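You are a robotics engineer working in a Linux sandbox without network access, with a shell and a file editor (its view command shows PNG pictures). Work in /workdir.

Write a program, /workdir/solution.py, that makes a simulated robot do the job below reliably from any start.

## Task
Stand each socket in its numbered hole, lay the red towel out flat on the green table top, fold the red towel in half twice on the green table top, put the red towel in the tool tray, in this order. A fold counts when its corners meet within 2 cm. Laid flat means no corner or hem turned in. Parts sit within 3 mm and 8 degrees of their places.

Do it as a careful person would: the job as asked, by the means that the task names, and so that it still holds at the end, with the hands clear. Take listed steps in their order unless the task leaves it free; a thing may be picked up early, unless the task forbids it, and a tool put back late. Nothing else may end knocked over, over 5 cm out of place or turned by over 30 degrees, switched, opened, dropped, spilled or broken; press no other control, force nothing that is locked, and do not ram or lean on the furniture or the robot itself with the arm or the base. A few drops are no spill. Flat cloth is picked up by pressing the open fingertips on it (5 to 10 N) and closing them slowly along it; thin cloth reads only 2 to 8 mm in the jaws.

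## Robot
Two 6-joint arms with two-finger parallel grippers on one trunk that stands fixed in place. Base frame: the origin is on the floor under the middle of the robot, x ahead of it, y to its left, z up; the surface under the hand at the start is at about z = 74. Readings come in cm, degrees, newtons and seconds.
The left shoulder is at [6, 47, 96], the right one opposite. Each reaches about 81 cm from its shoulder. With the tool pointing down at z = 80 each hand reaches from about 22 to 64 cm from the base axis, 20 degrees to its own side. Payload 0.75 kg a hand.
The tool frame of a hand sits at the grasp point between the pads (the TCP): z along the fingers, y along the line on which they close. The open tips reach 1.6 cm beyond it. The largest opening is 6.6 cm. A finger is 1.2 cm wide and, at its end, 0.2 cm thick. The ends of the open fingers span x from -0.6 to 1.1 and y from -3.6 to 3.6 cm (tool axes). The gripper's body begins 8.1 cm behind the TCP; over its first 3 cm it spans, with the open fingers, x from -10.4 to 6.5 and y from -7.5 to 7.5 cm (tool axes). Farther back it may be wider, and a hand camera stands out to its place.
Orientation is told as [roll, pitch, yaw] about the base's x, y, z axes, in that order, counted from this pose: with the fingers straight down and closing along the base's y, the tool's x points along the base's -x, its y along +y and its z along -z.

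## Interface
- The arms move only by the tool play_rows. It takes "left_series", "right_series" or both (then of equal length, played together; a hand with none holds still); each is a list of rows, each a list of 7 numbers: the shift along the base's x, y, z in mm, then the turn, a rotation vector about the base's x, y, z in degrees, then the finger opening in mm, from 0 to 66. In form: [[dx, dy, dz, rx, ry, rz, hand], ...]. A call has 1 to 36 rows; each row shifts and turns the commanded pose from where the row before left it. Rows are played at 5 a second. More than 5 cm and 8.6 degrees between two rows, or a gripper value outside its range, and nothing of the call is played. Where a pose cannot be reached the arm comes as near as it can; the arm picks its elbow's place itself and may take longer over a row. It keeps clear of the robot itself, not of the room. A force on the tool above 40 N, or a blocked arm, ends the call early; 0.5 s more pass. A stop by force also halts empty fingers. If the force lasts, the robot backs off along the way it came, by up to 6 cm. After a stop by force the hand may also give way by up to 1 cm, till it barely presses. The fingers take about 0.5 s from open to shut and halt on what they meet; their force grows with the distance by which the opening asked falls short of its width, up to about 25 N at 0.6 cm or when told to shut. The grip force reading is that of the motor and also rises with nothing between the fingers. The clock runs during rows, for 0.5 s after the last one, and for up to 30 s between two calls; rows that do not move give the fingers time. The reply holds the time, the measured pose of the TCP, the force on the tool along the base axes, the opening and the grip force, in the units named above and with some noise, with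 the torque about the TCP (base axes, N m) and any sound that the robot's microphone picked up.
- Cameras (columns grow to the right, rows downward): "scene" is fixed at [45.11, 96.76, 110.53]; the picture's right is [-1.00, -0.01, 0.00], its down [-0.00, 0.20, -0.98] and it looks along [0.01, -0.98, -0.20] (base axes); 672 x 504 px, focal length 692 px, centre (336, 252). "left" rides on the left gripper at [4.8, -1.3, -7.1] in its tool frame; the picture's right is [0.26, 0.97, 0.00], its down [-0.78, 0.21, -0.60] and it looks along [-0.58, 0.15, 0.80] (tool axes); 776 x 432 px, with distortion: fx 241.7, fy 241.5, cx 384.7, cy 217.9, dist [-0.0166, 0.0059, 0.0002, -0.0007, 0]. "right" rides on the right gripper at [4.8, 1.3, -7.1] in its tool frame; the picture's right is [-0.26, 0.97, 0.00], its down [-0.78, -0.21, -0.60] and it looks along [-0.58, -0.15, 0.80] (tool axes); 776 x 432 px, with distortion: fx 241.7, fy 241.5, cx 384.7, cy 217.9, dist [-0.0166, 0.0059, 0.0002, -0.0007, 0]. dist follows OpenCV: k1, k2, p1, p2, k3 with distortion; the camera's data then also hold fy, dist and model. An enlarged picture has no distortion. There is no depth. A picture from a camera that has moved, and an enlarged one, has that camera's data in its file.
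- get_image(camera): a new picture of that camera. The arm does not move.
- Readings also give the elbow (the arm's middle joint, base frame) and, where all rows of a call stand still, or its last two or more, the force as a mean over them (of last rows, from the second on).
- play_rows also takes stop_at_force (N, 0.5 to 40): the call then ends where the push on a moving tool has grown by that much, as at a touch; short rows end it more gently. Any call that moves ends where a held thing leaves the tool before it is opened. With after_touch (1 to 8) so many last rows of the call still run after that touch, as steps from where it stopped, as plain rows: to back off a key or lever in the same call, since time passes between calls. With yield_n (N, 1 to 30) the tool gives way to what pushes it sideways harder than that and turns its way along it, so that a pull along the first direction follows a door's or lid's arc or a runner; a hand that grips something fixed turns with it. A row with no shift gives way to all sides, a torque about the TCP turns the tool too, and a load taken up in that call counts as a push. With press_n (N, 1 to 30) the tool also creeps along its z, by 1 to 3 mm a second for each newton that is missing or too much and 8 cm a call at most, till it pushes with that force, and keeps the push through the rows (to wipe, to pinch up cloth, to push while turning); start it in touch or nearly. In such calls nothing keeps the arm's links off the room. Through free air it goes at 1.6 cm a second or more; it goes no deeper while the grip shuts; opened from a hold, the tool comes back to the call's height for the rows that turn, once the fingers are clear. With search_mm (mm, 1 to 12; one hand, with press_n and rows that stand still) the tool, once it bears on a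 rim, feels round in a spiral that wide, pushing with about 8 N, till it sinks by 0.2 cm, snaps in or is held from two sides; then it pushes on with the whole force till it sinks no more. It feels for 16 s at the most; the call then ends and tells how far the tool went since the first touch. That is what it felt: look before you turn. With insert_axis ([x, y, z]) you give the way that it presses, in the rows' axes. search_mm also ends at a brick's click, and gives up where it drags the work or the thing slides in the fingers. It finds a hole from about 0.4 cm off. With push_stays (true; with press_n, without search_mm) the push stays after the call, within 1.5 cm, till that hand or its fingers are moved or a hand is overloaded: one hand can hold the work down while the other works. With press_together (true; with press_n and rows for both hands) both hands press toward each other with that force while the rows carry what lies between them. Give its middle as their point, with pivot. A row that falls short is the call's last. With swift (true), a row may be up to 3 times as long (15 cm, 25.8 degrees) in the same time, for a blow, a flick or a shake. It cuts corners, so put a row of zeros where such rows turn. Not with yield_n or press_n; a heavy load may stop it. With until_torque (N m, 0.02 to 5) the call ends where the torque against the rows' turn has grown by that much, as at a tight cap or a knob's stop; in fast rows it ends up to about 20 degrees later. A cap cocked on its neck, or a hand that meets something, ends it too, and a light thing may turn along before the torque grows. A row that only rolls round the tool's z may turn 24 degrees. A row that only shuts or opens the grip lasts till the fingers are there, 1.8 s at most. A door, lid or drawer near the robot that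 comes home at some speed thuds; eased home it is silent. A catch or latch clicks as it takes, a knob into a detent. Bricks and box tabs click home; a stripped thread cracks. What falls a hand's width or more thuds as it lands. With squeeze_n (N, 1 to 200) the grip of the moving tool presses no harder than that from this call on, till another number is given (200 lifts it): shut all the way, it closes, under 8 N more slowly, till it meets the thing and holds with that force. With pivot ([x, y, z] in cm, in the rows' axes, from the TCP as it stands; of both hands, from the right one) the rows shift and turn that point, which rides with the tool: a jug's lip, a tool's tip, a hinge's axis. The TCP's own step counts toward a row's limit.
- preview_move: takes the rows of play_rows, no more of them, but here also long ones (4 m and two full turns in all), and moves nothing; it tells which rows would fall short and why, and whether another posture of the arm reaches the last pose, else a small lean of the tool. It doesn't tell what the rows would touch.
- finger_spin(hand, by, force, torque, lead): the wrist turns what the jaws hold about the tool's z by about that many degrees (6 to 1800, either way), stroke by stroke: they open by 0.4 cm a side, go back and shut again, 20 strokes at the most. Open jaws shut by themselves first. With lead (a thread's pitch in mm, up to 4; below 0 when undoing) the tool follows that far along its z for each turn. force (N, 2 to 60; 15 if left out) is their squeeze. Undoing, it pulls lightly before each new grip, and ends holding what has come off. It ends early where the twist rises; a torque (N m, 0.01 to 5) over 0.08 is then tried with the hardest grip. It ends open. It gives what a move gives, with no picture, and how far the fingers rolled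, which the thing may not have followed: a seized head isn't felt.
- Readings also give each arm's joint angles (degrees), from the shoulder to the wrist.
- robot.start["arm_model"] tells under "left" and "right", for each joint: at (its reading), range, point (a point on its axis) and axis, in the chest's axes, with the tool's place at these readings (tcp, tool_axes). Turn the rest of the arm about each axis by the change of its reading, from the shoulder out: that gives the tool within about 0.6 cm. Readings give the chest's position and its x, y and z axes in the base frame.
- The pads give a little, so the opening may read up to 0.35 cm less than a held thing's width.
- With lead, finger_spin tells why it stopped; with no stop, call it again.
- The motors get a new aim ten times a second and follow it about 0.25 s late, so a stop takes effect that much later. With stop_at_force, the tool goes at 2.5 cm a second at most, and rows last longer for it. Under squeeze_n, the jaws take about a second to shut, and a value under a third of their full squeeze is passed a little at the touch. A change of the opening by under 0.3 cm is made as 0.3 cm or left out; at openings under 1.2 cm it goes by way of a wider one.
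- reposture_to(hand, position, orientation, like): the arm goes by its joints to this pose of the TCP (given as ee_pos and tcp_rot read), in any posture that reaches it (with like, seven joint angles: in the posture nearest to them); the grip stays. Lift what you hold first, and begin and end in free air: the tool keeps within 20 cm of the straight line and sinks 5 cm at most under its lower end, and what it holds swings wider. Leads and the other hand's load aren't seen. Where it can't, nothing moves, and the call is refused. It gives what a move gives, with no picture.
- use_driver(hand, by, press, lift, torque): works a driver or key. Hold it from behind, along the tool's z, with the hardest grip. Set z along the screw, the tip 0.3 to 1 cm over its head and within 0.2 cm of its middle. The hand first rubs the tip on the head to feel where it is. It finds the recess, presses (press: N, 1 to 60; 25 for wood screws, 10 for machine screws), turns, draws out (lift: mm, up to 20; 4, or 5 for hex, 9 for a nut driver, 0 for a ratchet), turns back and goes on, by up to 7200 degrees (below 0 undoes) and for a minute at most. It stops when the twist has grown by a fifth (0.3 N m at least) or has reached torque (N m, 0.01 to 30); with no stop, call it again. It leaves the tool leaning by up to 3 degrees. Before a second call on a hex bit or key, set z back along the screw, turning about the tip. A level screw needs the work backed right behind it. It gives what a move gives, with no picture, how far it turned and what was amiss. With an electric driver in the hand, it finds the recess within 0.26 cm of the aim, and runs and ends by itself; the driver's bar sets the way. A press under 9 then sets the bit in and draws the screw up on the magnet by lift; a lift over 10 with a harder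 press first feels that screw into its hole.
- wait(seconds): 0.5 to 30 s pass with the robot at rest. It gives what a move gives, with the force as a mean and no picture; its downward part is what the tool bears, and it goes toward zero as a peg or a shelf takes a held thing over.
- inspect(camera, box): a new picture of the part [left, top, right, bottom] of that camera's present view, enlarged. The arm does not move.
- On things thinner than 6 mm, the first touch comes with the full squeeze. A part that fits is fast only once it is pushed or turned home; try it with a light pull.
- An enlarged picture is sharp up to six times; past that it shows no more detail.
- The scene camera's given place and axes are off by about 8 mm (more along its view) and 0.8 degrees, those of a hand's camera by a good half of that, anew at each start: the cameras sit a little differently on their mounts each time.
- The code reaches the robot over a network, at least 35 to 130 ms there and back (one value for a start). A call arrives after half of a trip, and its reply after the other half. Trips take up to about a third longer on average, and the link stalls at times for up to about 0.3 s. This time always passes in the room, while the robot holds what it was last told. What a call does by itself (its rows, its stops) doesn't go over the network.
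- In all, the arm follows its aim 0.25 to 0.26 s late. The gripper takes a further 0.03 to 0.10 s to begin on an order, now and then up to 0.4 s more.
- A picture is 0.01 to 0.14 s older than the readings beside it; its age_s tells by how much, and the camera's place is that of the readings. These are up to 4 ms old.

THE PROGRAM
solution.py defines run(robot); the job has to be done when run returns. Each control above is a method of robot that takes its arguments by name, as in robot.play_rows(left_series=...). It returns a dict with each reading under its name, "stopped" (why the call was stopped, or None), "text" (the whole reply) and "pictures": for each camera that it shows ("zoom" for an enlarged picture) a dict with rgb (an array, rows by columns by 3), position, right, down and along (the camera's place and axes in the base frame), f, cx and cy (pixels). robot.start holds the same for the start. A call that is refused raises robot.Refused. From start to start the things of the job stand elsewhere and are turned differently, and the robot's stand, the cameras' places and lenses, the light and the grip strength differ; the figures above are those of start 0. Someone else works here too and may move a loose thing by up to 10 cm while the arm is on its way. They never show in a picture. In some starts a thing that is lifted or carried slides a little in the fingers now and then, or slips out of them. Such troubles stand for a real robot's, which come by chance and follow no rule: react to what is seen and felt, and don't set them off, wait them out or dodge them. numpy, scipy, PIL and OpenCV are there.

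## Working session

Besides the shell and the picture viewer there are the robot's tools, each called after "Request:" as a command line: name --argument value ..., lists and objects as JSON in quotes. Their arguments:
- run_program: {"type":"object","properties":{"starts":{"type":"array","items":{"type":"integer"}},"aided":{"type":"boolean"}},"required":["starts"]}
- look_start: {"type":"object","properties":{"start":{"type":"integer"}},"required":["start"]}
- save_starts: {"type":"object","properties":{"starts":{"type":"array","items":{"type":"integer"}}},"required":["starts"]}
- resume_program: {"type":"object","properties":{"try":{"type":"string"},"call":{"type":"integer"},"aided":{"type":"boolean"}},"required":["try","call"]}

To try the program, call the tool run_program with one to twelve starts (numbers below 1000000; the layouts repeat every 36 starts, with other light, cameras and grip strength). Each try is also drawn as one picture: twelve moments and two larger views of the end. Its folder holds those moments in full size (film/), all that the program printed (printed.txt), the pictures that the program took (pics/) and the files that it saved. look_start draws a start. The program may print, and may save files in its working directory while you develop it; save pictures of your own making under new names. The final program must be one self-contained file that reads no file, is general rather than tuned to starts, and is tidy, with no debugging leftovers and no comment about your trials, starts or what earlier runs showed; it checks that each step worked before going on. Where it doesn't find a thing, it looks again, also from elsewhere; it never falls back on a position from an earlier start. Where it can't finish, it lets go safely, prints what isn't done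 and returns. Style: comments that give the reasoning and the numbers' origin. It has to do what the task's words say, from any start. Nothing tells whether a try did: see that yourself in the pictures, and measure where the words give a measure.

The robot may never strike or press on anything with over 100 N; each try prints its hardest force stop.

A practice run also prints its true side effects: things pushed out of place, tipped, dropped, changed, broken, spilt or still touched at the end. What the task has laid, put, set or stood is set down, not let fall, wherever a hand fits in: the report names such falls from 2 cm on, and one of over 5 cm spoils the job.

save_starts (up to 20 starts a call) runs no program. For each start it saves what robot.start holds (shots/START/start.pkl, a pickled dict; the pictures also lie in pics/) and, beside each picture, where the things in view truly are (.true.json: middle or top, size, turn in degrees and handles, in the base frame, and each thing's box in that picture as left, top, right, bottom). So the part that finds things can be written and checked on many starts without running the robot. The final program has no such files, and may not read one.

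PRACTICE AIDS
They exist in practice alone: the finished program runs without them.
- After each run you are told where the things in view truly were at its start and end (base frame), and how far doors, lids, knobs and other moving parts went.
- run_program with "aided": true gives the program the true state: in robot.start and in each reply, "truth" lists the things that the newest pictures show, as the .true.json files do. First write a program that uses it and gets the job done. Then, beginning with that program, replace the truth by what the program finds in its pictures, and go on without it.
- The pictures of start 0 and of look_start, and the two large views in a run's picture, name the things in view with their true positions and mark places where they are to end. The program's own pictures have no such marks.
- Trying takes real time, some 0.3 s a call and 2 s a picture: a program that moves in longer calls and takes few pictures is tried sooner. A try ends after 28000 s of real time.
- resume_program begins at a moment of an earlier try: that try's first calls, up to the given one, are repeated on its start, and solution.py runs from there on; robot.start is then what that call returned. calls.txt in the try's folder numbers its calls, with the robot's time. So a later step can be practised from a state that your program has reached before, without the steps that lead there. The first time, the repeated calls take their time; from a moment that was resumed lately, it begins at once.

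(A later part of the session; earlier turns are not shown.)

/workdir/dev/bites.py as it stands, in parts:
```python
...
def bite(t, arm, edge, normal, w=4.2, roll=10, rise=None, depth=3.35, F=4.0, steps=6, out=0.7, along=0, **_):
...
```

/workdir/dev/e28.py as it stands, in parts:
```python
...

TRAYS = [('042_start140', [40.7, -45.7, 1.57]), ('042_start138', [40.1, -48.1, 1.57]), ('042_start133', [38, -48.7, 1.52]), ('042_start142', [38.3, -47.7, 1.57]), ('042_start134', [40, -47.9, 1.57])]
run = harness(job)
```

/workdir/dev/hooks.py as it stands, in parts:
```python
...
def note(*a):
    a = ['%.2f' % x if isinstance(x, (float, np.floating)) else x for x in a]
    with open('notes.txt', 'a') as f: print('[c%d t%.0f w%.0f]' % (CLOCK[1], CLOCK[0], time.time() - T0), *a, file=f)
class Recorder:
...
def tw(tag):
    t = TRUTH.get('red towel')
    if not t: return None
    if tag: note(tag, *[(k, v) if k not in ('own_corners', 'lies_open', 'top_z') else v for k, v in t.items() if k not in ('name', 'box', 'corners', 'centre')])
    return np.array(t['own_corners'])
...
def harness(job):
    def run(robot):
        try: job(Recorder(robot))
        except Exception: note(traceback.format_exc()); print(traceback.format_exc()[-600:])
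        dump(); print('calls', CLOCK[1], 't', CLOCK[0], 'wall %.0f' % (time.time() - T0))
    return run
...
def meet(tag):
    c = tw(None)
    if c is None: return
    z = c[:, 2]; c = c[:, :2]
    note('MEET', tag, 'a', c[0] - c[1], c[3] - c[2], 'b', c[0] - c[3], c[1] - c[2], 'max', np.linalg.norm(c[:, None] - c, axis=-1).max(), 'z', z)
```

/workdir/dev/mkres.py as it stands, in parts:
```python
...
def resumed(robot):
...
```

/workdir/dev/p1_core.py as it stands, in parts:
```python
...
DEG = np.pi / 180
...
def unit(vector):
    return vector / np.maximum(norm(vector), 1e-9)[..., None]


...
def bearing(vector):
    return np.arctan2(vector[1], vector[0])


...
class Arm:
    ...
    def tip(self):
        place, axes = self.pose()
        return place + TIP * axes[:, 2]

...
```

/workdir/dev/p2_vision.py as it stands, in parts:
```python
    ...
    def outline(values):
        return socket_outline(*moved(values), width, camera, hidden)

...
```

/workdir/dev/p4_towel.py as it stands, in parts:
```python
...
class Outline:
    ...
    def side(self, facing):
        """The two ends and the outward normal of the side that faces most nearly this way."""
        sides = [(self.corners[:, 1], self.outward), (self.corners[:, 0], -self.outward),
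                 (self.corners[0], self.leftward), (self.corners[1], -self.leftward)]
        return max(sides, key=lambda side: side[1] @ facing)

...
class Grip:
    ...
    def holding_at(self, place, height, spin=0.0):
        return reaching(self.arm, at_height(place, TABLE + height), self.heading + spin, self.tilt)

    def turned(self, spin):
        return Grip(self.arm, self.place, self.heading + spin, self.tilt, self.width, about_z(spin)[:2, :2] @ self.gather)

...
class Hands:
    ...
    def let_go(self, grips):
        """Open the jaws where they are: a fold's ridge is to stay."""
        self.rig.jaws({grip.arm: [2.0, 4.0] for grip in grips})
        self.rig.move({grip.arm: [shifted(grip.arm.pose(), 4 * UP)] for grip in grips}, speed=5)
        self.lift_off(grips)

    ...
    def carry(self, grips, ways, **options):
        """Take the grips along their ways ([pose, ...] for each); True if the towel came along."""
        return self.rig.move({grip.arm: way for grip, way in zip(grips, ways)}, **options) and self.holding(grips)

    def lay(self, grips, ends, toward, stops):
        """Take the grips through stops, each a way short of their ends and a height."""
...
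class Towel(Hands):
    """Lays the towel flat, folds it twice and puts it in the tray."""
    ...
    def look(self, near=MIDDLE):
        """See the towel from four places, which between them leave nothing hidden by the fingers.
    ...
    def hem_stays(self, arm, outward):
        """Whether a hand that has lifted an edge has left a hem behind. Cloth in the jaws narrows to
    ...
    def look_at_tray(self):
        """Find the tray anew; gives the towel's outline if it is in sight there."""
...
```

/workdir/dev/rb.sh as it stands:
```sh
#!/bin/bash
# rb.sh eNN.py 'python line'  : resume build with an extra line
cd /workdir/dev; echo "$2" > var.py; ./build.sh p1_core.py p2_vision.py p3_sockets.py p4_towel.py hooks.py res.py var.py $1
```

```bash
cd /workdir/dev
cat > e30.py <<'E'
from p4_towel import *  # dev
from hooks import *  # dev

from bites import *  # dev
def job(robot):
    rig = resumed(robot)
    line = [l for l in TRAYS if l[0] == rig.saved['name']][0]
    t = Towel(rig, np.array(line[1]), np.array([71, -38.2, 1.7, 76.6, 0, 0]))
    t.look(2); meet('before'); arm = rig.right
    for v in V:
        ends, normal = t.outline.side((1, 0)); along = unit(ends[1] - ends[0]); edge = ends.mean(0) + v.get('off', 0) * along
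        grip = bite(t, arm, edge, normal, **v); grips = [grip]
        note('STEP', round(grip.heading / DEG), round(grip.tilt / DEG))
        t.carry(grips, [[grip.holding_at(arm.tip(), 2.5), grip.holding_at(edge - 3 * normal, 6.5)]], speed=7, rest=1)
        stays = t.hem_stays(arm, normal)
        hanging = np.hypot(13.3, 0) + 0.5 * abs(v.get('off', 0))
        t.carry(grips, [[grip.holding_at(edge - 9 * normal, hanging + 5)]], speed=7, rest=2); tw('lifted'); rig.look(rig.left)
        grip = grip.turned(-bearing(normal)); grips = [grip]
        if v.get('go'):
            end = t.tray[:2] + [7.5, -v.get('off', 0)]
            t.carry(grips, [[grip.holding_at(end - [17, 0], hanging + 6)]], speed=10, rest=2)
            t.lay(grips, [end], np.array([1, 0]), [(16, hanging + 3), (11, hanging - 2), (6, 8), (2, 3.8), (0, 2.4)])
            t.let_go(grips); t.look_at_tray(); meet('after'); tw('end'); break
        end = np.array([rig.front + 19, edge[1] - 3])
        t.lay(grips, [end], np.array([1, 0]), [(16, hanging + 2.5), (11, hanging - 2.5), (6, 7.5), (2, 3.4), (0, 2.0)])
        t.let_go(grips)
        t.look(-3)
        meet('after')
    print(' '.join((l.split(' max ')[1][:4] + '\n' if 'MEET' in l else 'z' + str([round(c[2] - 74) for c in eval(l[l.index('[['):l.index(']]') + 2])]) if 'lifted' in l else l.split('] ', 1)[1][:50].rstrip()) for l in open('notes.txt') if l.split()[3] in ('MEET', 'PINCH', 'BAND', 'lifted', 'STOPPED', 'STEP')))

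TRAYS = [('042_start140', [40.7, -45.7, 1.57]), ('042_start138', [40.1, -48.1, 1.57]), ('042_start133', [38, -48.7, 1.52]), ('042_start142', [38.3, -47.7, 1.57]), ('042_start134', [40, -47.9, 1.57])]
run = harness(job)
E
./rb.sh 'bites.py e30.py' 'V=[dict(off=2),dict(off=2,go=1)]'; cat ../runs/049_start140/notes.txt | head -8 | cut -c1-200
```

```text
2453 lines
[c0 t0 w2] RESUMED 042_start140 349
[c0 t0 w2] wall -64.00 25.00
[c6 t538 w14] OUTLINE area 290 middle [37.9  -3.18] [14.82 14.83] [19.67 19.59] 0.34 2
[c6 t538 w14] seen 75.70 [[30.6, -12.6, 74.9], [30.0, -12.5, 74.4], [30.0, -13.0, 74.3], [30.4, -12.8, 74.1]] 0.26
[c6 t538 w14] MEET before a [ 0.6 -0.1] [0.4 0.2] b [0.2 0.2] [0.  0.5] max 0.72 z [74.9 74.4 74.3 74.1]
[c11 t546 w27] pressed 75.70 [[30.6, -12.6, 74.9], [30.0, -12.5, 74.4], [30.0, -13.0, 74.3], [30.4, -12.8, 74.1]] 0.26
[c13 t549 w46] PINCH [0.81] 0.64 z 0.16
[c15 t551 w58] BAND 0.80 0.62
```

Request:
resume_program --try "042_start140" --call 349 --aided true

```text
start 140: the program ran to its end; ended at 622 s after 54 calls; force stops 0; side effects: none; picture: runs/051_start140/film.png
truly, at the start (base frame, cm): socket block middle [71.6, -46.9, 75.3], turned 38.0 degrees; thirteen millimetre socket middle [45.3, -53.3, 76.3], turned -91.0 degrees; seventeen millimetre socket middle [35.1, -37.6, 76.3], turned -91.0 degrees; nineteen millimetre socket middle [40.5, -45.7, 76.3], turned -91.0 degrees; twenty-two millimetre socket middle [34.8, -53.1, 76.3], turned -91.0 degrees; twenty-seven millimetre socket middle [45.6, -38.3, 76.3], turned -91.0 degrees; red towel middle [46.9, -18.4, 75.8], its own corners [[41.9, -17.7, 74.1], [43.7, -30.7, 77.6], [51.8, -27.4, 74.1], [52.9, -7.7, 74.1]], 29% lying open; green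 table top top [60.0, 7.7, 74.0], turned 90.0 degrees; tray top [40.4, -46.2, 74.4], turned -91.0 degrees; tool tray middle [40.4, -46.2, 75.1], turned -91.0 degrees
truly, at the end (base frame, cm): socket block middle [63.2, -46.4, 75.3], turned 36.0 degrees; thirteen millimetre socket middle [55.0, -51.6, 76.9], turned -120.0 degrees; seventeen millimetre socket middle [58.3, -49.1, 76.9], turned -164.0 degrees; nineteen millimetre socket middle [62.0, -46.5, 76.9], turned -52.0 degrees; twenty-two millimetre socket middle [65.8, -43.6, 76.9], turned -22.0 degrees; twenty-seven millimetre socket middle [70.0, -40.6, 76.9], turned -133.0 degrees; red towel middle [42.5, -46.0, 76.0], its own corners [[35.4, -49.4, 74.5], [35.5, -49.2, 74.5], [37.0, -46.8, 74.5], [37.5, -46.4, 74.5]], 13% lying open; green table top top [60.0, 7.7, 74.0], turned 90.0 degrees; tray top [40.4, -46.2, 74.4], turned -91.0 degrees; tool tray middle [40.4, -46.2, 75.1], turned -91.0 degrees; folded blue t-shirt middle [45.9, 60.3, 76.9], turned -89.0 degrees; folded blue t-shirt middle [47.6, 60.8, 74.9], turned -91.0 degrees
0.72
 PINCH [0.34] 0.28 z 0.62 STEP 86 0 BAND -21 0.22 z[1, 0, 0, 0] z[5, 5, 4, 4] 6.12
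 PINCH [0.22] 0.22 z 0.44 STEP 90 0 BAND -19 0.22 z[0, 0, 0, 0] z[6, 6, 6, 6] 3.66

calls 54 t 621.6 wall 283
```

```bash
cd /workdir; cut -c1-220 runs/051_start140/notes.txt; ls runs/051_start140/pics | grep png | tr '\n' ' '; cat dev/t_pic.py
```

```text
[c0 t0 w2] RESUMED 042_start140 349
[c0 t0 w2] wall -64.00 25.00
[c6 t538 w13] OUTLINE area 291 middle [37.89 -3.16] [14.85 14.89] [19.61 19.59] 0.33 2
[c6 t538 w13] seen 75.70 [[30.6, -12.6, 74.9], [30.0, -12.5, 74.4], [30.0, -13.0, 74.3], [30.4, -12.8, 74.1]] 0.26
[c6 t538 w13] MEET before a [ 0.6 -0.1] [0.4 0.2] b [0.2 0.2] [0.  0.5] max 0.72 z [74.9 74.4 74.3 74.1]
[c11 t547 w24] pressed 75.70 [[30.6, -12.6, 74.9], [30.0, -12.5, 74.4], [30.0, -13.0, 74.3], [30.4, -12.8, 74.1]] 0.26
[c13 t550 w38] PINCH [0.34] 0.28 z 0.62
[c13 t550 w38] STEP 86 0
[c15 t552 w52] BAND -21 0.22
[c15 t552 w52] lifted 80.40 [[30.6, -12.5, 74.6], [30.1, -12.5, 74.4], [30.1, -13.0, 74.3], [30.6, -12.8, 74.1]] 0.23
[c16 t555 w68] lifted 94.10 [[37.3, -10.1, 78.9], [38.1, -10.0, 79.0], [39.2, -7.0, 77.9], [39.5, -6.4, 78.2]] 0.08
[c18 t558 w78] hanging 91.50 [[28.7, -14.3, 76.3], [29.8, -14.0, 76.4], [30.8, -11.7, 75.3], [31.2, -10.7, 75.6]] 0.09
[c20 t562 w101] down 78.00 [[31.4, -14.7, 74.3], [31.8, -15.0, 74.1], [33.5, -12.5, 74.1], [36.1, -11.2, 74.1]] 0.15
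[c22 t565 w114] left 77.60 [[31.3, -15.0, 74.3], [31.7, -15.2, 74.1], [32.6, -12.5, 74.1], [36.1, -11.2, 74.1]] 0.16
[c29 t572 w127] OUTLINE area 170 middle [38.66 -9.72] [15.29 14.53] [10.56 12.73] 0.85 None
[c29 t572 w127] seen 77.60 [[31.3, -15.0, 74.3], [31.7, -15.2, 74.1], [32.6, -12.5, 74.1], [36.1, -11.2, 74.1]] 0.16
[c29 t572 w127] MEET after a [-0.4  0.2] [3.5 1.3] b [-4.8 -3.8] [-0.9 -2.7] max 6.12 z [74.3 74.1 74.1 74.1]
[c34 t582 w146] pressed 77.80 [[31.0, -15.5, 74.2], [31.3, -15.7, 74.1], [31.8, -13.0, 74.1], [36.1, -11.3, 74.1]] 0.16
[c36 t584 w165] PINCH [0.22] 0.22 z 0.44
[c36 t584 w165] STEP 90 0
[c38 t586 w178] BAND -19 0.22
[c38 t586 w178] lifted 81.80 [[31.6, -15.5, 74.1], [31.9, -15.5, 74.1], [31.8, -12.6, 74.1], [35.9, -10.5, 74.1]] 0.15
[c39 t590 w193] lifted 94.90 [[35.9, -13.0, 79.6], [36.5, -12.8, 79.8], [38.2, -11.2, 80.0], [38.6, -10.6, 80.3]] 0.08
[c42 t597 w216] hanging 92.30 [[30.8, -49.0, 77.0], [31.4, -48.7, 77.1], [32.8, -47.4, 77.4], [33.3, -46.8, 77.6]] 0.08
[c44 t601 w236] down 78.40 [[35.8, -49.3, 74.5], [35.9, -49.2, 74.5], [37.1, -47.0, 74.5], [37.6, -46.4, 74.5]] 0.13
[c46 t610 w265] left 78.10 [[35.4, -49.4, 74.5], [35.5, -49.2, 74.5], [37.0, -46.8, 74.5], [37.5, -46.4, 74.5]] 0.13
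[c54 t622 w283] find_tray [ 40.7  -45.7    1.57] 0.97
[c54 t622 w283] MEET after a [-0.1 -0.2] [0.5 0.4] b [-2.1 -3. ] [-1.5 -2.4] max 3.66 z [74.5 74.5 74.5 74.5]
[c54 t622 w283] end 78.10 [[35.4, -49.4, 74.5], [35.5, -49.2, 74.5], [37.0, -46.8, 74.5], [37.5, -46.4, 74.5]] 0.13
397_left.png 398_right.png 400_left.png 401_right.png 403_right.png 410_right.png 412_left.png 421_left.png 422_right.png 424_left.png 425_right.png 427_right.png 434_right.png 437_left.png 447_right.png 449_right.png 452_right.png # usage: t_pic.py COLS W run:call[,call] ...  raw pictures at these get_image calls (or ranges a-b); env CROP=l,t,r,b
from t_out import *
ims=[];lab=[]; cols=int(sys.argv[1]); W=int(sys.argv[2])
for a in sys.argv[3:]:
    n,cs=a.split(':'); n=n.replace('_','_start'); r=Run(n); sel=[]
    for c in cs.split(','):
        if '-' in c: lo,hi=map(int,c.split('-')); sel+=[k for k in r.files if lo<=k<=hi]
        else: sel.append(next(k for k in r.files if k>=int(c)))
    for c in sel:
        im=cv2.imread(r.files[c])
        if os.environ.get('CROP'): l,t,rr,b=map(int,os.environ['CROP'].split(',')); im=im[t:b,l:rr]
        elif im.shape[1]!=776: im=cv2.resize(im[100:100+374],(776,432))
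        ims.append(im.copy()); lab.append('%s c%d %s'%(n.replace('start',''),c,r.log[c][1]['camera']))
mont(ims,'/workdir/v/a.jpg',cols,W,lab)
```

View /workdir/runs/051_start140/film.png

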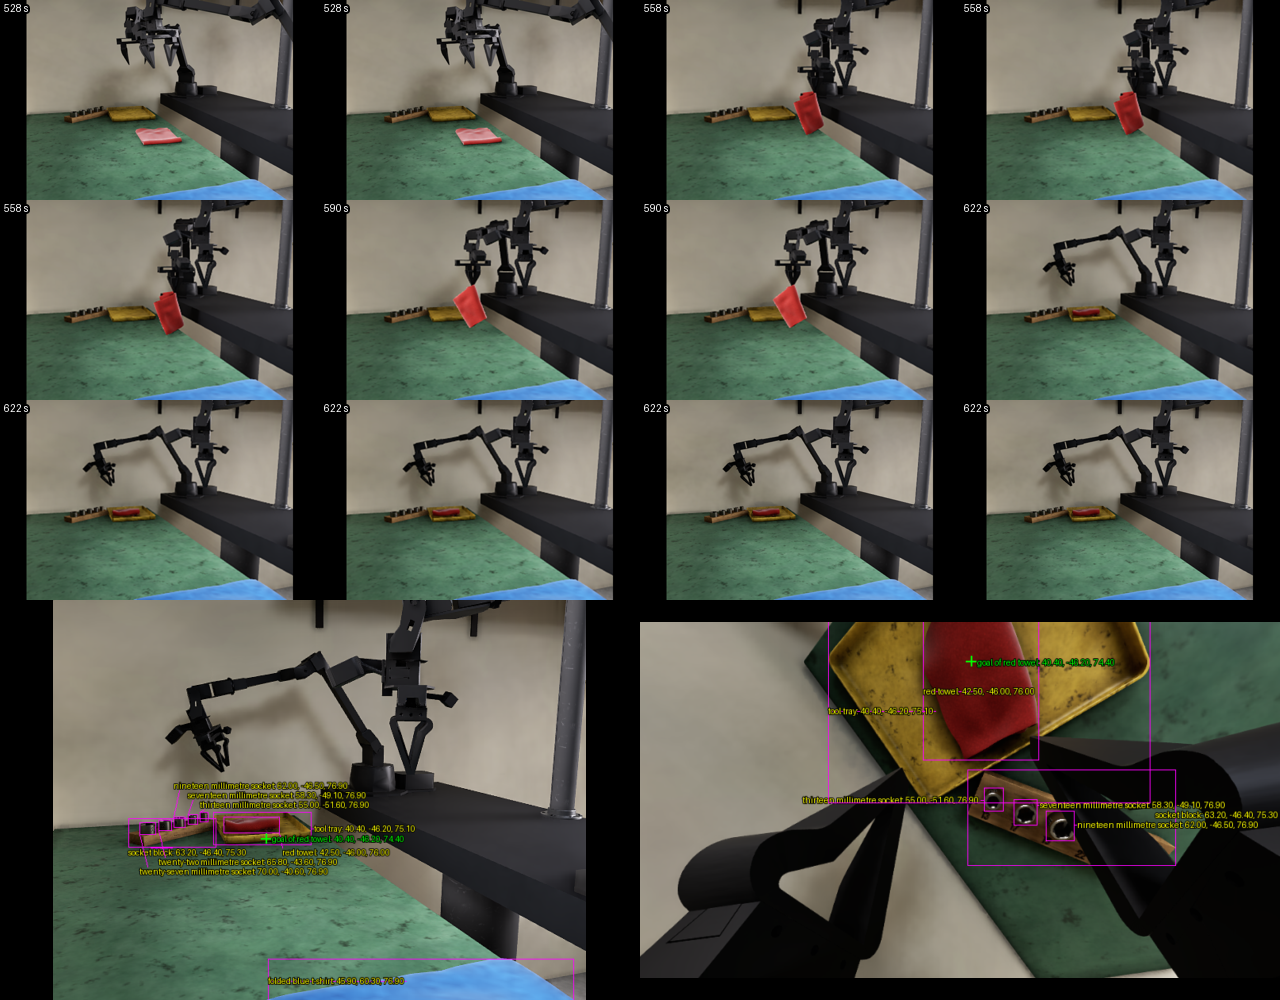

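```bash
cd /workdir/dev; cat t_bite2.py; sed -n 1,60p devlib.py
```

```text
# edge bites in one line each: python3 t_bite2.py '042_*' FOLD2|STOW
import sys,glob,os,re
from devlib import *
import p1_core as C
np.set_printoptions(precision=2,suppress=True,linewidth=220)
for p in sorted(glob.glob('/workdir/runs/'+sys.argv[1])):
    L=open(p+'/notes.txt').read().split('\n'); idx=[i for i,l in enumerate(L) if sys.argv[2]+' True' in l][:int(os.environ.get('N',3))]
    if not idx: continue
    log=pickle.load(open(p+'/log.pkl','rb')); state=pickle.load(open(p+'/state.pkl','rb'))
    st=pickle.loads([v for k,v in state.items() if k[1]=='start'][0]); rig=C.Rig(Fake(st))
    for a,x in zip(rig.arms,pickle.loads([v for k,v in state.items() if k[1]=='errors'][-1])): a.errors=x
    for i in idx:
        c0=int(re.match(r'\[c(\d+)',L[i]).group(1)); ks=sorted(k for k in state if k[1].startswith('grip') and k[0]>c0)
        if not ks: continue
        g=pickle.loads(state[ks[0]]); arm=getattr(rig,g['arm']); s=np.sign(-g['gather'][1])
        b=g['before']; k=np.argsort(-s*b[:,1])[:2 if sys.argv[2]=='FOLD2' else 4]; k=k[np.argsort(b[k,2])]
        out=''
        for c in (g['call'],g['call']+1):
            r=log[c][2]; arm.take(r); pl,ax=arm.pose(); o=arm.opening
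            t=[pl+ax@[0,q*o/2,1.6] for q in(-1,1)]; t.sort(key=lambda q:-s*q[1])
            if c==g['call']: y0=t[0][1]
            out+='| z %.2f %.2f o %.2f yo %.2f F %s '%(t[0][2]-74,t[1][2]-74,o,s*(t[0][1]-y0),np.round(r[g['arm']+'_wrist_force']).astype(int)[1:])
        band=[l.split()[4:6] for l in L[i:i+7] if 'BAND' in l]
        print(os.path.basename(p)[9:],'hems',s*(b[k,1]-y0),'z',b[k,2]-74,'moved',s*(g['corners'][k,1]-b[k,1]),out,band)
import pickle, numpy as np, cv2, json, glob, os
def loadpic(f):
    d=json.load(open(f[:-4]+'.json')); d={k:(np.array(v,float) if isinstance(v,list) else v) for k,v in d.items()}
    d['rgb']=cv2.imread(f)[:,:,::-1].copy(); return d
def start(s): return pickle.load(open(f'/workdir/shots/{s}/start.pkl','rb'))
class Fake:
    def __init__(s,st): s.start=st
def true(s):
    th={}
    for c in ('scene','right','left'):
        for t in json.load(open(f'/workdir/shots/{s%36}/pics/000_{c}.true.json'))['things']: th[t['name']]=t
    return th
class Run:
    """Views of a recorded run, keyed by my call number."""
    def __init__(s,name,core=None):
        import p1_core as C
        d='/workdir/runs/'+name; s.d=d
        s.log=pickle.load(open(d+'/log.pkl','rb')); s.state={k:v for k,v in pickle.load(open(d+'/state.pkl','rb')).items()}
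        st=s.log[0][2]
        if 'arm_model' not in st or len(st.get('pictures',{}))<3: st=pickle.loads([v for k,v in s.state.items() if k[1]=='start'][0])
        s.rig=C.Rig(Fake(st)); s.V={}; s.truth={}; s.pose={}; T={t['name']:t for t in st.get('truth',[])}
        fs=sorted((f for f in glob.glob(d+'/pics/*.png') if '/000_' not in f),key=lambda f:int(os.path.basename(f).split('_')[0]))
        n=sum(1 for x in s.log[1:] if x[0] in('get_image','inspect')); fs=fs[len(fs)-n:]; s.files={}
        for c,(n,a,r) in enumerate(s.log):
            if c==0: continue
            T=dict(T); T.update({t['name']:t for t in r.get('truth',[])}); s.truth[c]=T
            if n in('get_image','inspect'):
                f=fs[len(s.files)]; s.files[c]=f
                if a['camera']!='scene': s.V[c]=C.View(loadpic(f),getattr(s.rig,a['camera']))
            elif 'left_ee_pos' in r:
                for arm in s.rig.arms: arm.take(r)
        s.errors()
    def get(s,tag,upto=1e9):
        k=[k for k in s.state if k[1]==tag and k[0]<=upto]
        return pickle.loads(s.state[max(k)]) if k else None
    def errors(s,upto=1e9):
        e=s.get('errors',upto)
        if e is not None:
            for a,x in zip(s.rig.arms,e): a.errors=x
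```

```bash
cd /workdir/dev; N=4 python3 t_bite2.py '050_*' STOW | cut -c1-220; echo; N=3 python3 t_bite2.py '042_*' STOW | cut -c1-220; echo; N=3 python3 t_bite2.py '050_*' FOLD2 | cut -c1-200;  echo; N=2 python3 t_bite2.py '042_*' FOLD2 | cut -c1-200
```

```text
144 hems [-1.88 -1.18 -1.68 -2.68] z [0.1 0.4 0.4 0.8] moved [0.8 1.2 0.7 1.2] | z 0.10 0.68 o 5.70 yo -0.00 F [-7 13] | z 0.15 0.43 o 3.07 yo -1.38 F [6 2]  [['27', '0.37']]
144 hems [-0.16 -2.36 -0.46 -2.06] z [0.1 0.1 0.3 0.3] moved [-0.6  0.9 -1.7  0.6] | z 0.08 0.70 o 4.96 yo -0.00 F [-6 16] | z 0.37 0.42 o 0.33 yo -4.87 F [-8 12]  [['27', '0.33']]
144 hems [ 0.97 -1.63 -1.23  0.17] z [0.1 0.1 0.2 0.4] moved [-0.9 -0.3 -0.3 -0.9] | z 0.08 0.60 o 4.22 yo -0.00 F [-9 15] | z 0.35 0.43 o 0.59 yo -3.68 F [-8 14]  [['27', '0.30']]
144 hems [ 0.6 -3.8 -3.5  0.2] z [0.1 0.1 0.2 0.3] moved [-1.3 -0.6 -0.5 -2.9] | z 0.07 0.65 o 5.62 yo -0.00 F [-10  15] | z 0.34 0.41 o 0.67 yo -5.09 F [-8 14]  [['27', '0.55']]
150 hems [-1.59 -0.89 -1.79 -1.19] z [0.1 0.5 0.6 0.8] moved [-0.1 -2.6 -0.1 -3.2] | z 0.08 0.56 o 4.29 yo -0.00 F [-12  16] | z 0.36 0.41 o 0.43 yo -4.17 F [-8 14]  [['10', '0.33']]
150 hems [-0.89  0.01 -0.89 -0.29] z [0.1 0.2 0.2 0.6] moved [-1.9 -2.4 -1.7 -2.7] | z 0.04 0.64 o 5.64 yo -0.00 F [-6 11] | z 0.35 0.40 o 0.49 yo -5.20 F [-7 12]  [['9', '0.46']]
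150 hems [-1.26 -1.16 -0.76 -1.26] z [0.1 0.2 0.4 0.5] moved [-2.4 -1.9 -2.2 -2.5] | z 0.04 0.63 o 4.95 yo -0.00 F [-8 15] | z 0.27 0.38 o 0.86 yo -4.53 F [-6 13]  [['-6', '0.82']]
153 hems [-2.5 -2.5 -0.8 -1.7] z [0.1 0.2 1.2 2. ] moved [-0.4 -0.4 -1.2 -5.8] | z 0.03 0.53 o 4.23 yo -0.00 F [-8 18] | z 0.46 0.56 o 0.73 yo -4.16 F [-7 17]  [['4', '0.32']]
153 hems [-3.  -2.8 -0.6 -1.1] z [0.1 0.2 1.1 1.8] moved [ 2.1  2.2  0.6 -4. ] | z 0.03 0.59 o 5.67 yo -0.00 F [-10  16] | z 0.06 0.44 o 4.27 yo -0.43 F [-2  4]  [['9', '0.28']]
153 hems [-3.38 -3.08 -0.78 -0.68] z [0.1 0.2 1.1 1.2] moved [ 0.8  0.9 -2.  -4. ] | z 0.06 0.66 o 4.93 yo -0.00 F [-6 13] | z 0.34 0.38 o 0.35 yo -4.70 F [-6 13]  [['12', '0.28']]
153 hems [-2.89 -2.39 -0.09 -0.29] z [0.1 0.2 0.9 1. ] moved [ 0.6  0.3 -3.3 -2.8] | z 0.03 0.60 o 5.63 yo -0.00 F [-6 15] | z 0.34 0.39 o 0.45 yo -5.30 F [-6 12]  [['27', '0.24']]
154 hems [-1.46 -1.46 -2.06 -0.86] z [0.1 0.2 1.2 1.7] moved [ 0.8 -1.1 -2.7 -3.8] | z -0.02 0.50 o 4.26 yo -0.00 F [-3 21] | z 0.31 0.36 o 0.36 yo -4.27 F [-9 13]  [['-8', '0.36']]
154 hems [-0.09  0.31  0.61  0.91] z [0.1 0.1 1.3 1.3] moved [-0.5 -2.2 -2.  -2.1] | z -0.02 0.54 o 5.62 yo -0.00 F [-8 13] | z 0.23 0.28 o 0.49 yo -5.21 F [-9 13]  [['-8', '0.36']]
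154 hems [0.73 0.83 1.93 2.33] z [0.1 0.2 0.7 0.7] moved [-1.2 -1.2 -1.8 -2.5] | z -0.01 0.58 o 4.89 yo -0.00 F [-4 19] | z 0.22 0.30 o 0.68 yo -4.00 F [-6 16]  [['13', '0.38']]
154 hems [0.5 0.7 2.2 2.5] z [0.1 0.2 0.3 0.3] moved [-1.  -1.5 -1.7 -1.9] | z 0.01 0.59 o 5.60 yo -0.00 F [-6 14] | z 0.23 0.34 o 1.01 yo -4.48 F [-6 13]  [['21', '0.90']]
155 hems [-0.28 -2.78 -2.68 -5.28] z [0.1 0.1 0.3 1.4] moved [-4.2 -0.5 -0.5 -1.2] | z 0.05 0.61 o 4.98 yo -0.00 F [-4 22] | z 0.33 0.44 o 0.78 yo -4.74 F [-9 14]  [['5', '0.36']]
155 hems [-0.61 -3.61 -3.31 -5.31] z [0.1 0.1 0.2 1.1] moved [-1.  -0.3 -0.1 -1.4] | z 0.08 0.58 o 4.28 yo -0.00 F [-12  16] | z 0.41 0.48 o 0.55 yo -4.26 F [-7 13]  [['4', '0.34']]
155 hems [-0.74 -3.84 -3.44 -5.94] z [0.1 0.1 0.2 1. ] moved [-1.7 -0.2 -0.2 -0.9] | z 0.07 0.62 o 5.65 yo -0.00 F [-3 16] | z 0.39 0.43 o 0.34 yo -5.65 F [-8 12]  [['6', '0.29']]
155 hems [-0.94 -4.04 -3.64 -5.24] z [0.1 0.1 0.2 0.9] moved [-1.7 -0.7 -0.7 -1.5] | z 0.06 0.60 o 5.69 yo -0.00 F [-10  11] | z 0.39 0.43 o 0.36 yo -5.51 F [-5 12]  [['14', '0.29']]

132 hems [-0.56 -0.76 -1.76 -0.66] z [0.1 0.7 0.8 0.9] moved [-0.7 -1.9 -1.  -2.1] | z 0.13 0.89 o 4.25 yo -0.00 F [-4  9] | z 0.88 0.98 o 0.54 yo -4.15 F [-6 15]  [['0.00', '0.37']]
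133 hems [-1.76 -1.06 -1.16 -1.66] z [0.1 0.3 0.5 1.2] moved [-2.  -2.2 -1.8 -2.4] | z 0.06 0.81 o 4.22 yo -0.00 F [-8  8] | z 0.59 0.72 o 0.68 yo -3.91 F [-6 10]  [['1.00', '0.31']]
133 hems [-3.48 -2.18 -1.68 -1.58] z [0.1 0.2 0.3 0.9] moved [-0.7 -1.6 -1.5 -2.3] | z 0.05 0.79 o 4.22 yo -0.00 F [-4  7] | z 0.38 0.44 o 0.34 yo -3.83 F [-5  8]  [['1.00', '0.31']]
133 hems [-4.34 -2.14 -2.84 -2.04] z [0.1 0.2 0.3 1. ] moved [-1.2 -1.7 -1.7 -1.4] | z 0.03 0.77 o 4.25 yo -0.00 F [-8  9] | z 0.59 0.65 o 0.31 yo -4.16 F [-4 10]  [['1.00', '0.31']]
135 hems [-1.48 -1.68 -1.58 -2.58] z [0.1 0.3 0.4 0.9] moved [-1.1 -1.5 -1.4 -1.1] | z 0.04 0.76 o 4.19 yo -0.00 F [-1  8] | z 0.87 0.94 o 0.40 yo -4.20 F [-6 10]  [['0.00', '0.40']]
137 hems [-1.82 -1.42 -0.92 -1.82] z [0.1 0.2 0.3 1.1] moved [-1.3 -1.2 -1.5 -2.5] | z 0.05 0.79 o 4.22 yo -0.00 F [-1 12] | z 0.61 0.74 o 0.71 yo -3.95 F [-5 13]  [['1.00', '0.31']]
137 hems [-2.06 -1.36 -1.16 -1.96] z [0.1 0.3 0.4 1.3] moved [-0.6 -0.6 -1.2 -4.6] | z 0.06 0.76 o 4.22 yo -0.00 F [-3  8] | z 0.46 0.53 o 0.34 yo -4.36 F [-5  8]  [['1.00', '0.34']]
137 hems [-1.51 -0.81 -0.51 -1.71] z [0.1 0.4 0.5 2. ] moved [-0.2 -0.8 -1.6 -3.6] | z 0.06 0.79 o 4.25 yo -0.00 F [-5  8] | z 0.36 0.45 o 0.47 yo -3.86 F [-6 10]  [['0.00', '0.37']]
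138 hems [-1.04 -0.94 -0.34 -0.64] z [0.1 0.2 0.4 1.2] moved [-1.4 -1.6 -1.7 -6.1] | z 0.02 0.75 o 4.23 yo -0.00 F [-8  8] | z 0.48 0.57 o 0.49 yo -3.88 F [-7  9]  [['1.00', '0.32']]
138 hems [-1.64 -1.14 -0.54 -0.34] z [0.1 0.2 0.4 0.5] moved [-1.2 -2.4 -2.8 -7. ] | z 0.01 0.72 o 4.23 yo -0.00 F [-4 10] | z 0.32 0.40 o 0.45 yo -3.99 F [-7  9]  [['1.00', '0.28']]
138 hems [-1.95 -1.05 -0.55 -0.35] z [0.1 0.2 0.5 0.5] moved [-2.1 -2.1 -1.9 -2.6] | z 0.00 0.75 o 4.17 yo -0.00 F [-7  8] | z 0.58 0.64 o 0.32 yo -4.12 F [-3 15]  [['1.00', '0.32']]
140 hems [-0.95 -0.75 -1.25 -1.15] z [0.1 0.3 0.4 0.9] moved [-1.9 -2.1 -2.  -2. ] | z -0.05 0.67 o 4.23 yo -0.00 F [-6  5] | z 0.51 0.65 o 0.73 yo -3.96 F [-6  9]  [['1.00', '0.31']]
140 hems [-1.17 -0.67 -1.17 -1.17] z [0.1 0.3 0.4 0.6] moved [-1.6 -2.2 -2.  -2.5] | z -0.04 0.66 o 4.23 yo -0.00 F [-7  6] | z 0.28 0.34 o 0.31 yo -4.14 F [-6  8]  [['1.00', '0.31']]
140 hems [-1.43 -0.53 -1.03 -1.23] z [0.1 0.4 0.4 0.6] moved [-2.2 -3.  -2.8 -3.1] | z -0.03 0.68 o 4.20 yo -0.00 F [-2 10] | z 0.30 0.38 o 0.45 yo -4.07 F [-6  8]  [['1.00', '0.31']]
143 hems [-1.69 -1.39 -1.59 -2.29] z [0.1 0.3 0.3 1.2] moved [-0.7 -1.1 -1.  -1.2] | z 0.11 0.86 o 4.22 yo -0.00 F [-3  6] | z 1.06 1.14 o 0.39 yo -4.24 F [-6 14]  [['0.00', '0.38']]

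144 hems [-0.63 -1.33] z [0.5 0.6] moved [-1.1  0. ] | z 0.06 0.50 o 4.18 yo 0.00 F [ 3 19] | z 0.25 0.32 o 0.70 yo -3.70 F [ 5 14]  [['-10', '0.22']]
144 hems [-0.61 -0.51] z [0.1 0.3] moved [-2.3 -1.4] | z 0.08 0.81 o 4.22 yo 0.00 F [ 4 10] | z 0.20 0.33 o 0.74 yo -3.73 F [3 7]  [['4', '0.26']]
144 hems [-3.07 -1.07] z [1.4 1.7] moved [ 0.5 -1.6] | z 0.09 0.83 o 3.59 yo 0.00 F [ 6 16] | z 0.20 0.26 o 0.30 yo -3.36 F [ 4 12]  [['-14', '0.26']]
148 hems [-1.1 -1.3] z [0.1 0.4] moved [-0.8 -0.3] | z 0.02 0.48 o 4.23 yo 0.00 F [ 4 17] | z 0.17 0.24 o 0.65 yo -3.84 F [ 5 15]  [['-12', '0.21']]
148 hems [-0.94 -0.94] z [0.3 0.4] moved [-1.3 -1.2] | z 0.03 0.78 o 4.19 yo 0.00 F [ 0 11] | z 0.34 0.47 o 0.69 yo -3.60 F [ 3 10]  [['-23', '0.24']]
148 hems [-1.08 -0.98] z [0.2 0.3] moved [-1.2 -1.1] | z 0.01 0.75 o 3.61 yo 0.00 F [ 3 16] | z 0.17 0.20 o 0.16 yo -3.39 F [ 4 13]  [['4', '0.16']]
150 hems [-0.6 -1. ] z [0.1 0.4] moved [-0.8 -0.6] | z 0.13 0.57 o 4.29 yo 0.00 F [ 6 17] | z 0.29 0.32 o 0.26 yo -4.10 F [ 6 15]  [['-11', '0.23']]
150 hems [-1.13 -1.03] z [0.4 0.5] moved [-0.9 -1. ] | z 0.17 0.91 o 4.22 yo 0.00 F [ 4 11] | z 0.23 0.31 o 0.43 yo -3.90 F [3 9]  [['-12', '0.23']]
150 hems [-0.73 -0.73] z [0.1 0.3] moved [-0.1 -0.5] | z 0.17 0.90 o 3.60 yo 0.00 F [ 5 15] | z 0.29 0.34 o 0.26 yo -3.47 F [ 3 12]  [['-12', '0.26']]
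153 hems [-0.51 -1.01] z [0.1 0.1] moved [-1.2 -2.3] | z -0.00 0.43 o 4.23 yo 0.00 F [ 6 14] | z 0.27 0.29 o 0.21 yo -4.20 F [ 4 14]  [['27', '0.21']]
153 hems [-0.48 -0.78] z [1. 1.] moved [-2.4 -2.1] | z 0.02 0.73 o 4.17 yo 0.00 F [0 7] | z 0.30 0.41 o 0.66 yo -3.72 F [ 4 10]  [['-12', '0.24']]
154 hems [-0.92 -1.12] z [0.1 0.2] moved [-1.2 -1.4] | z 0.00 0.45 o 4.22 yo 0.00 F [ 3 21] | z 0.19 0.22 o 0.27 yo -3.93 F [ 6 13]  [['-8', '0.25']]
154 hems [-0.57 -0.67] z [0.1 0.1] moved [-1.  -1.1] | z 0.03 0.76 o 4.22 yo 0.00 F [4 6] | z 0.11 0.21 o 0.53 yo -3.75 F [4 8]  [['-10', '0.23']]
154 hems [-0.68 -0.78] z [0.1 0.1] moved [0.2 0.5] | z 0.02 0.77 o 3.59 yo 0.00 F [ 1 10] | z 0.05 0.32 o 1.36 yo -0.92 F [-1  3]  [['-8', '0.23']]
155 hems [-0.47 -0.97] z [0.1 0.6] moved [0.9 1.4] | z 0.01 0.44 o 4.24 yo 0.00 F [ 3 16] | z 0.05 0.21 o 1.72 yo -1.23 F [-3  4]  [['-8', '0.21']]
155 hems [-0.43 -0.43] z [0.1 0.8] moved [-3.1 -3. ] | z 0.06 0.79 o 4.22 yo 0.00 F [4 8] | z 0.32 0.40 o 0.46 yo -4.00 F [ 1 12]  [['-1', '0.23']]
155 hems [-0.45 -0.45] z [0.1 0.7] moved [ 0.5 -0.4] | z 0.06 0.80 o 3.61 yo 0.00 F [ 4 14] | z 0.10 0.46 o 1.72 yo -0.72 F [-1  0]  [['-12', '0.23']]

132 hems [-0.89 -1.09] z [0.1 0.2] moved [-1.2 -1.4] | z 0.03 0.77 o 4.18 yo 0.00 F [-1  9] | z 0.36 0.44 o 0.44 yo -4.09 F [ 3 12]  [['0.00', '0.20']]
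133 hems [ 0.12 -0.98] z [0.1 0.3] moved [-0.9 -0.4] | z 0.06 0.80 o 4.22 yo 0.00 F [4 9] | z 0.34 0.45 o 0.62 yo -3.86 F [4 8]  [['0.00', '0.22']]
134 hems [-0.6 -1.5] z [0.1 0.3] moved [-1.6 -1.6] | z 0.19 0.91 o 4.19 yo 0.00 F [0 2] | z 0.11 0.19 o 0.43 yo -3.88 F [2 5]  [['1.00', '0.13']]
134 hems [-1.  -1.6] z [0.1 0.3] moved [-1.4 -1.4] | z -0.05 0.68 o 4.19 yo 0.00 F [0 4] | z 0.11 0.14 o 0.18 yo -4.13 F [4 7]  [['1.00', '0.16']]
135 hems [-0.39 -0.29] z [0.6 0.8] moved [0. 0.] | z 0.19 0.91 o 4.22 yo 0.00 F [ 7 16] | z 0.20 0.40 o 1.22 yo -1.18 F [-1  3]  [['0.00', '0.23']]
137 hems [-0.28 -0.68] z [0.1 0.7] moved [-1.1 -1.1] | z 0.04 0.75 o 4.19 yo 0.00 F [1 4] | z 0.46 0.57 o 0.62 yo -4.17 F [4 8]  [['0.00', '0.25']]
138 hems [-0.26 -0.66] z [0.1 0.1] moved [-1.7 -1.8] | z 0.08 0.80 o 4.20 yo 0.00 F [4 8] | z 0.19 0.33 o 0.77 yo -3.65 F [3 7]  []
138 hems [-0.56 -0.66] z [0.1 0.3] moved [-2.4 -2.2] | z 0.06 0.81 o 4.20 yo 0.00 F [3 6] | z 0.22 0.29 o 0.42 yo -3.67 F [3 7]  [['0.00', '0.24']]
140 hems [-1.37 -1.57] z [0.6 0.8] moved [-1.2 -1.3] | z -0.03 0.69 o 4.20 yo 0.00 F [1 9] | z 0.31 0.42 o 0.62 yo -3.77 F [ 4 10]  [['0.00', '0.20']]
141 hems [ 0.2 -0.3] z [0.1 0.6] moved [-2.8 -2.2] | z 0.03 0.78 o 4.18 yo 0.00 F [3 9] | z 0.21 0.37 o 0.93 yo -3.44 F [ 4 10]  [['0.00', '0.26']]
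142 hems [-0.33 -0.33] z [0.1 0.2] moved [-1.3 -1.6] | z 0.06 0.79 o 4.25 yo 0.00 F [ 6 11] | z 0.41 0.47 o 0.35 yo -4.13 F [ 5 10]  [['1.00', '0.16']]
142 hems [-0.85 -1.15] z [0.1 0.3] moved [-1.1 -1.1] | z 0.07 0.80 o 4.17 yo 0.00 F [3 6] | z 0.24 0.26 o 0.16 yo -4.01 F [5 8]  [['1.00', '0.16']]
143 hems [-0.25 -0.85] z [0.1 0.3] moved [-1.2 -0.8] | z 0.06 0.81 o 4.22 yo 0.00 F [3 7] | z 0.38 0.49 o 0.61 yo -3.70 F [4 9]  [['0.00', '0.21']]
```

```bash
cd /workdir; grep -H " FLAT" runs/0{36,42,50}_start*/notes.txt | sed 's/runs\///; s/\/notes.txt//' | awk '{print $1,$2}' | sort -t t -k3 | tr '\n' ' '; echo; grep -A12 " FLAT" runs/050_start153/notes.txt | head -20 | cut -c1-170; sed -n '/^def look_from/,/^$/p;/^def best_match/,/^def /p' dev/p2_vision.py dev/p3_sockets.py | head -60; sed -n 25,36p dev/p2_vision.py
```

```text
036_start120:[c241 t348 036_start121:[c467 t733 036_start122:[c296 t413 036_start123:[c273 t392 036_start124:[c391 t595 036_start125:[c317 t436 036_start126:[c304 t466 036_start127:[c244 t361 036_start128:[c328 t485 036_start129:[c277 t387 036_start129:[c525 t823 036_start130:[c326 t498 036_start131:[c231 t321 042_start132:[c292 t411 042_start133:[c377 t544 042_start134:[c292 t443 042_start135:[c295 t460 042_start137:[c309 t463 042_start138:[c224 t302 042_start140:[c299 t434 042_start141:[c395 t606 042_start142:[c326 t481 042_start143:[c190 t280 050_start144:[c348 t546 050_start148:[c262 t403 050_start150:[c333 t510 050_start153:[c238 t367 050_start154:[c319 t499 050_start155:[c264 t386 
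[c238 t367 w875] FLAT
[c245 t378 w890] find_tray [ 41.9  -48.7    1.57] 1.24
[c245 t378 w890] FOLD1 True
[c253 t398 w932] pinch ('left', -91, 0, 0.38, 0.24, 33.8) ('right', 88, 0, 0.38, 0.24, 33.0) 7.00 [(0.24, 33.8)] [(0.24, 33.0)]
[c253 t398 w932] pinched 76.70 [[30.9, -17.7, 74.1], [56.2, -18.7, 74.4], [57.8, 20.9, 74.1], [32.5, 21.7, 74.1]] 0.89
[c254 t402 w943] up 90.80 [[43.1, -17.9, 75.9], [43.7, -17.7, 76.1], [45.5, 21.3, 76.0], [45.5, 20.6, 76.2]] 0.12
[c255 t405 w956] hanging 90.80 [[20.6, -12.4, 75.8], [21.1, -12.1, 75.9], [21.7, 27.1, 76.0], [21.6, 26.4, 76.2]] 0.11
[c257 t411 w980] down 77.90 [[30.0, -12.3, 74.2], [30.6, -12.4, 74.1], [30.6, 27.3, 74.1], [30.3, 26.8, 74.1]] 0.47
[c259 t414 w989] left 75.30 [[30.0, -12.3, 74.2], [30.6, -12.4, 74.1], [30.6, 27.2, 74.1], [30.3, 26.7, 74.1]] 0.51
[c266 t421 w1002] OUTLINE area 583 middle [37.54  7.18] [14.66 14.83] [39.79 39.27] 0.94 1
[c266 t421 w1002] seen 75.30 [[30.0, -12.3, 74.2], [30.6, -12.4, 74.1], [30.6, 27.2, 74.1], [30.3, 26.7, 74.1]] 0.51
[c266 t421 w1002] MEET fold1 a [-0.6  0.1] [-0.3 -0.5] b [ -0.3 -39. ] [  0.  -39.6] max 39.60 z [74.2 74.1 74.1 74.1]
[c266 t421 w1002] FOLD2 True [37.32 26.95] kind 4.20 6 9.00
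def best_match(plan, image, pattern, radius, yaws):
    """The pose at which pattern(own points) agrees best with a plan view, and that score."""
    count = int(radius / plan.cell)
    grid = plan.cell * np.stack(np.mgrid[-count:count + 1, -count:count + 1], -1)
    best = (-np.inf, None)
    for yaw in yaws:
        kernel = pattern(own(np.array([0, 0, yaw]), grid)).astype(np.float32)
        score = cv2.filter2D(image.astype(np.float32), -1, kernel, borderType=cv2.BORDER_CONSTANT)
        if score.max() > best[0]:
            best = score.max(), np.r_[plan.place(np.unravel_index(score.argmax(), score.shape)), yaw]
    return best[1], best[0]


def block_points(block, points):
def look_from(rig, stops):
    """The right hand's views from these places, each with a tilt and a roll; the jaws stay as they are."""
    views = []
    for place, tilt, roll in stops:
        place = at_height(np.maximum(place[:2], [30, rig.wall + 13]), place[2])
        rig.travel(rig.right, looking(rig.right, place, tilt, roll), rest=2)
        views.append(rig.look(rig.right))
    return views

def own(pose, points):
    """The reverse of placed()."""
    return (np.asarray(points)[..., :2] - pose[:2]) @ about_z(pose[2])[:2, :2]


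def beyond(pose, size, points):
    """How far points lie outside a rectangle; below zero inside it."""
    return (np.abs(own(pose, points)) - size / 2).max(-1)


def ring(radius, count=32):
    """Points round a circle, counterclockwise."""
```

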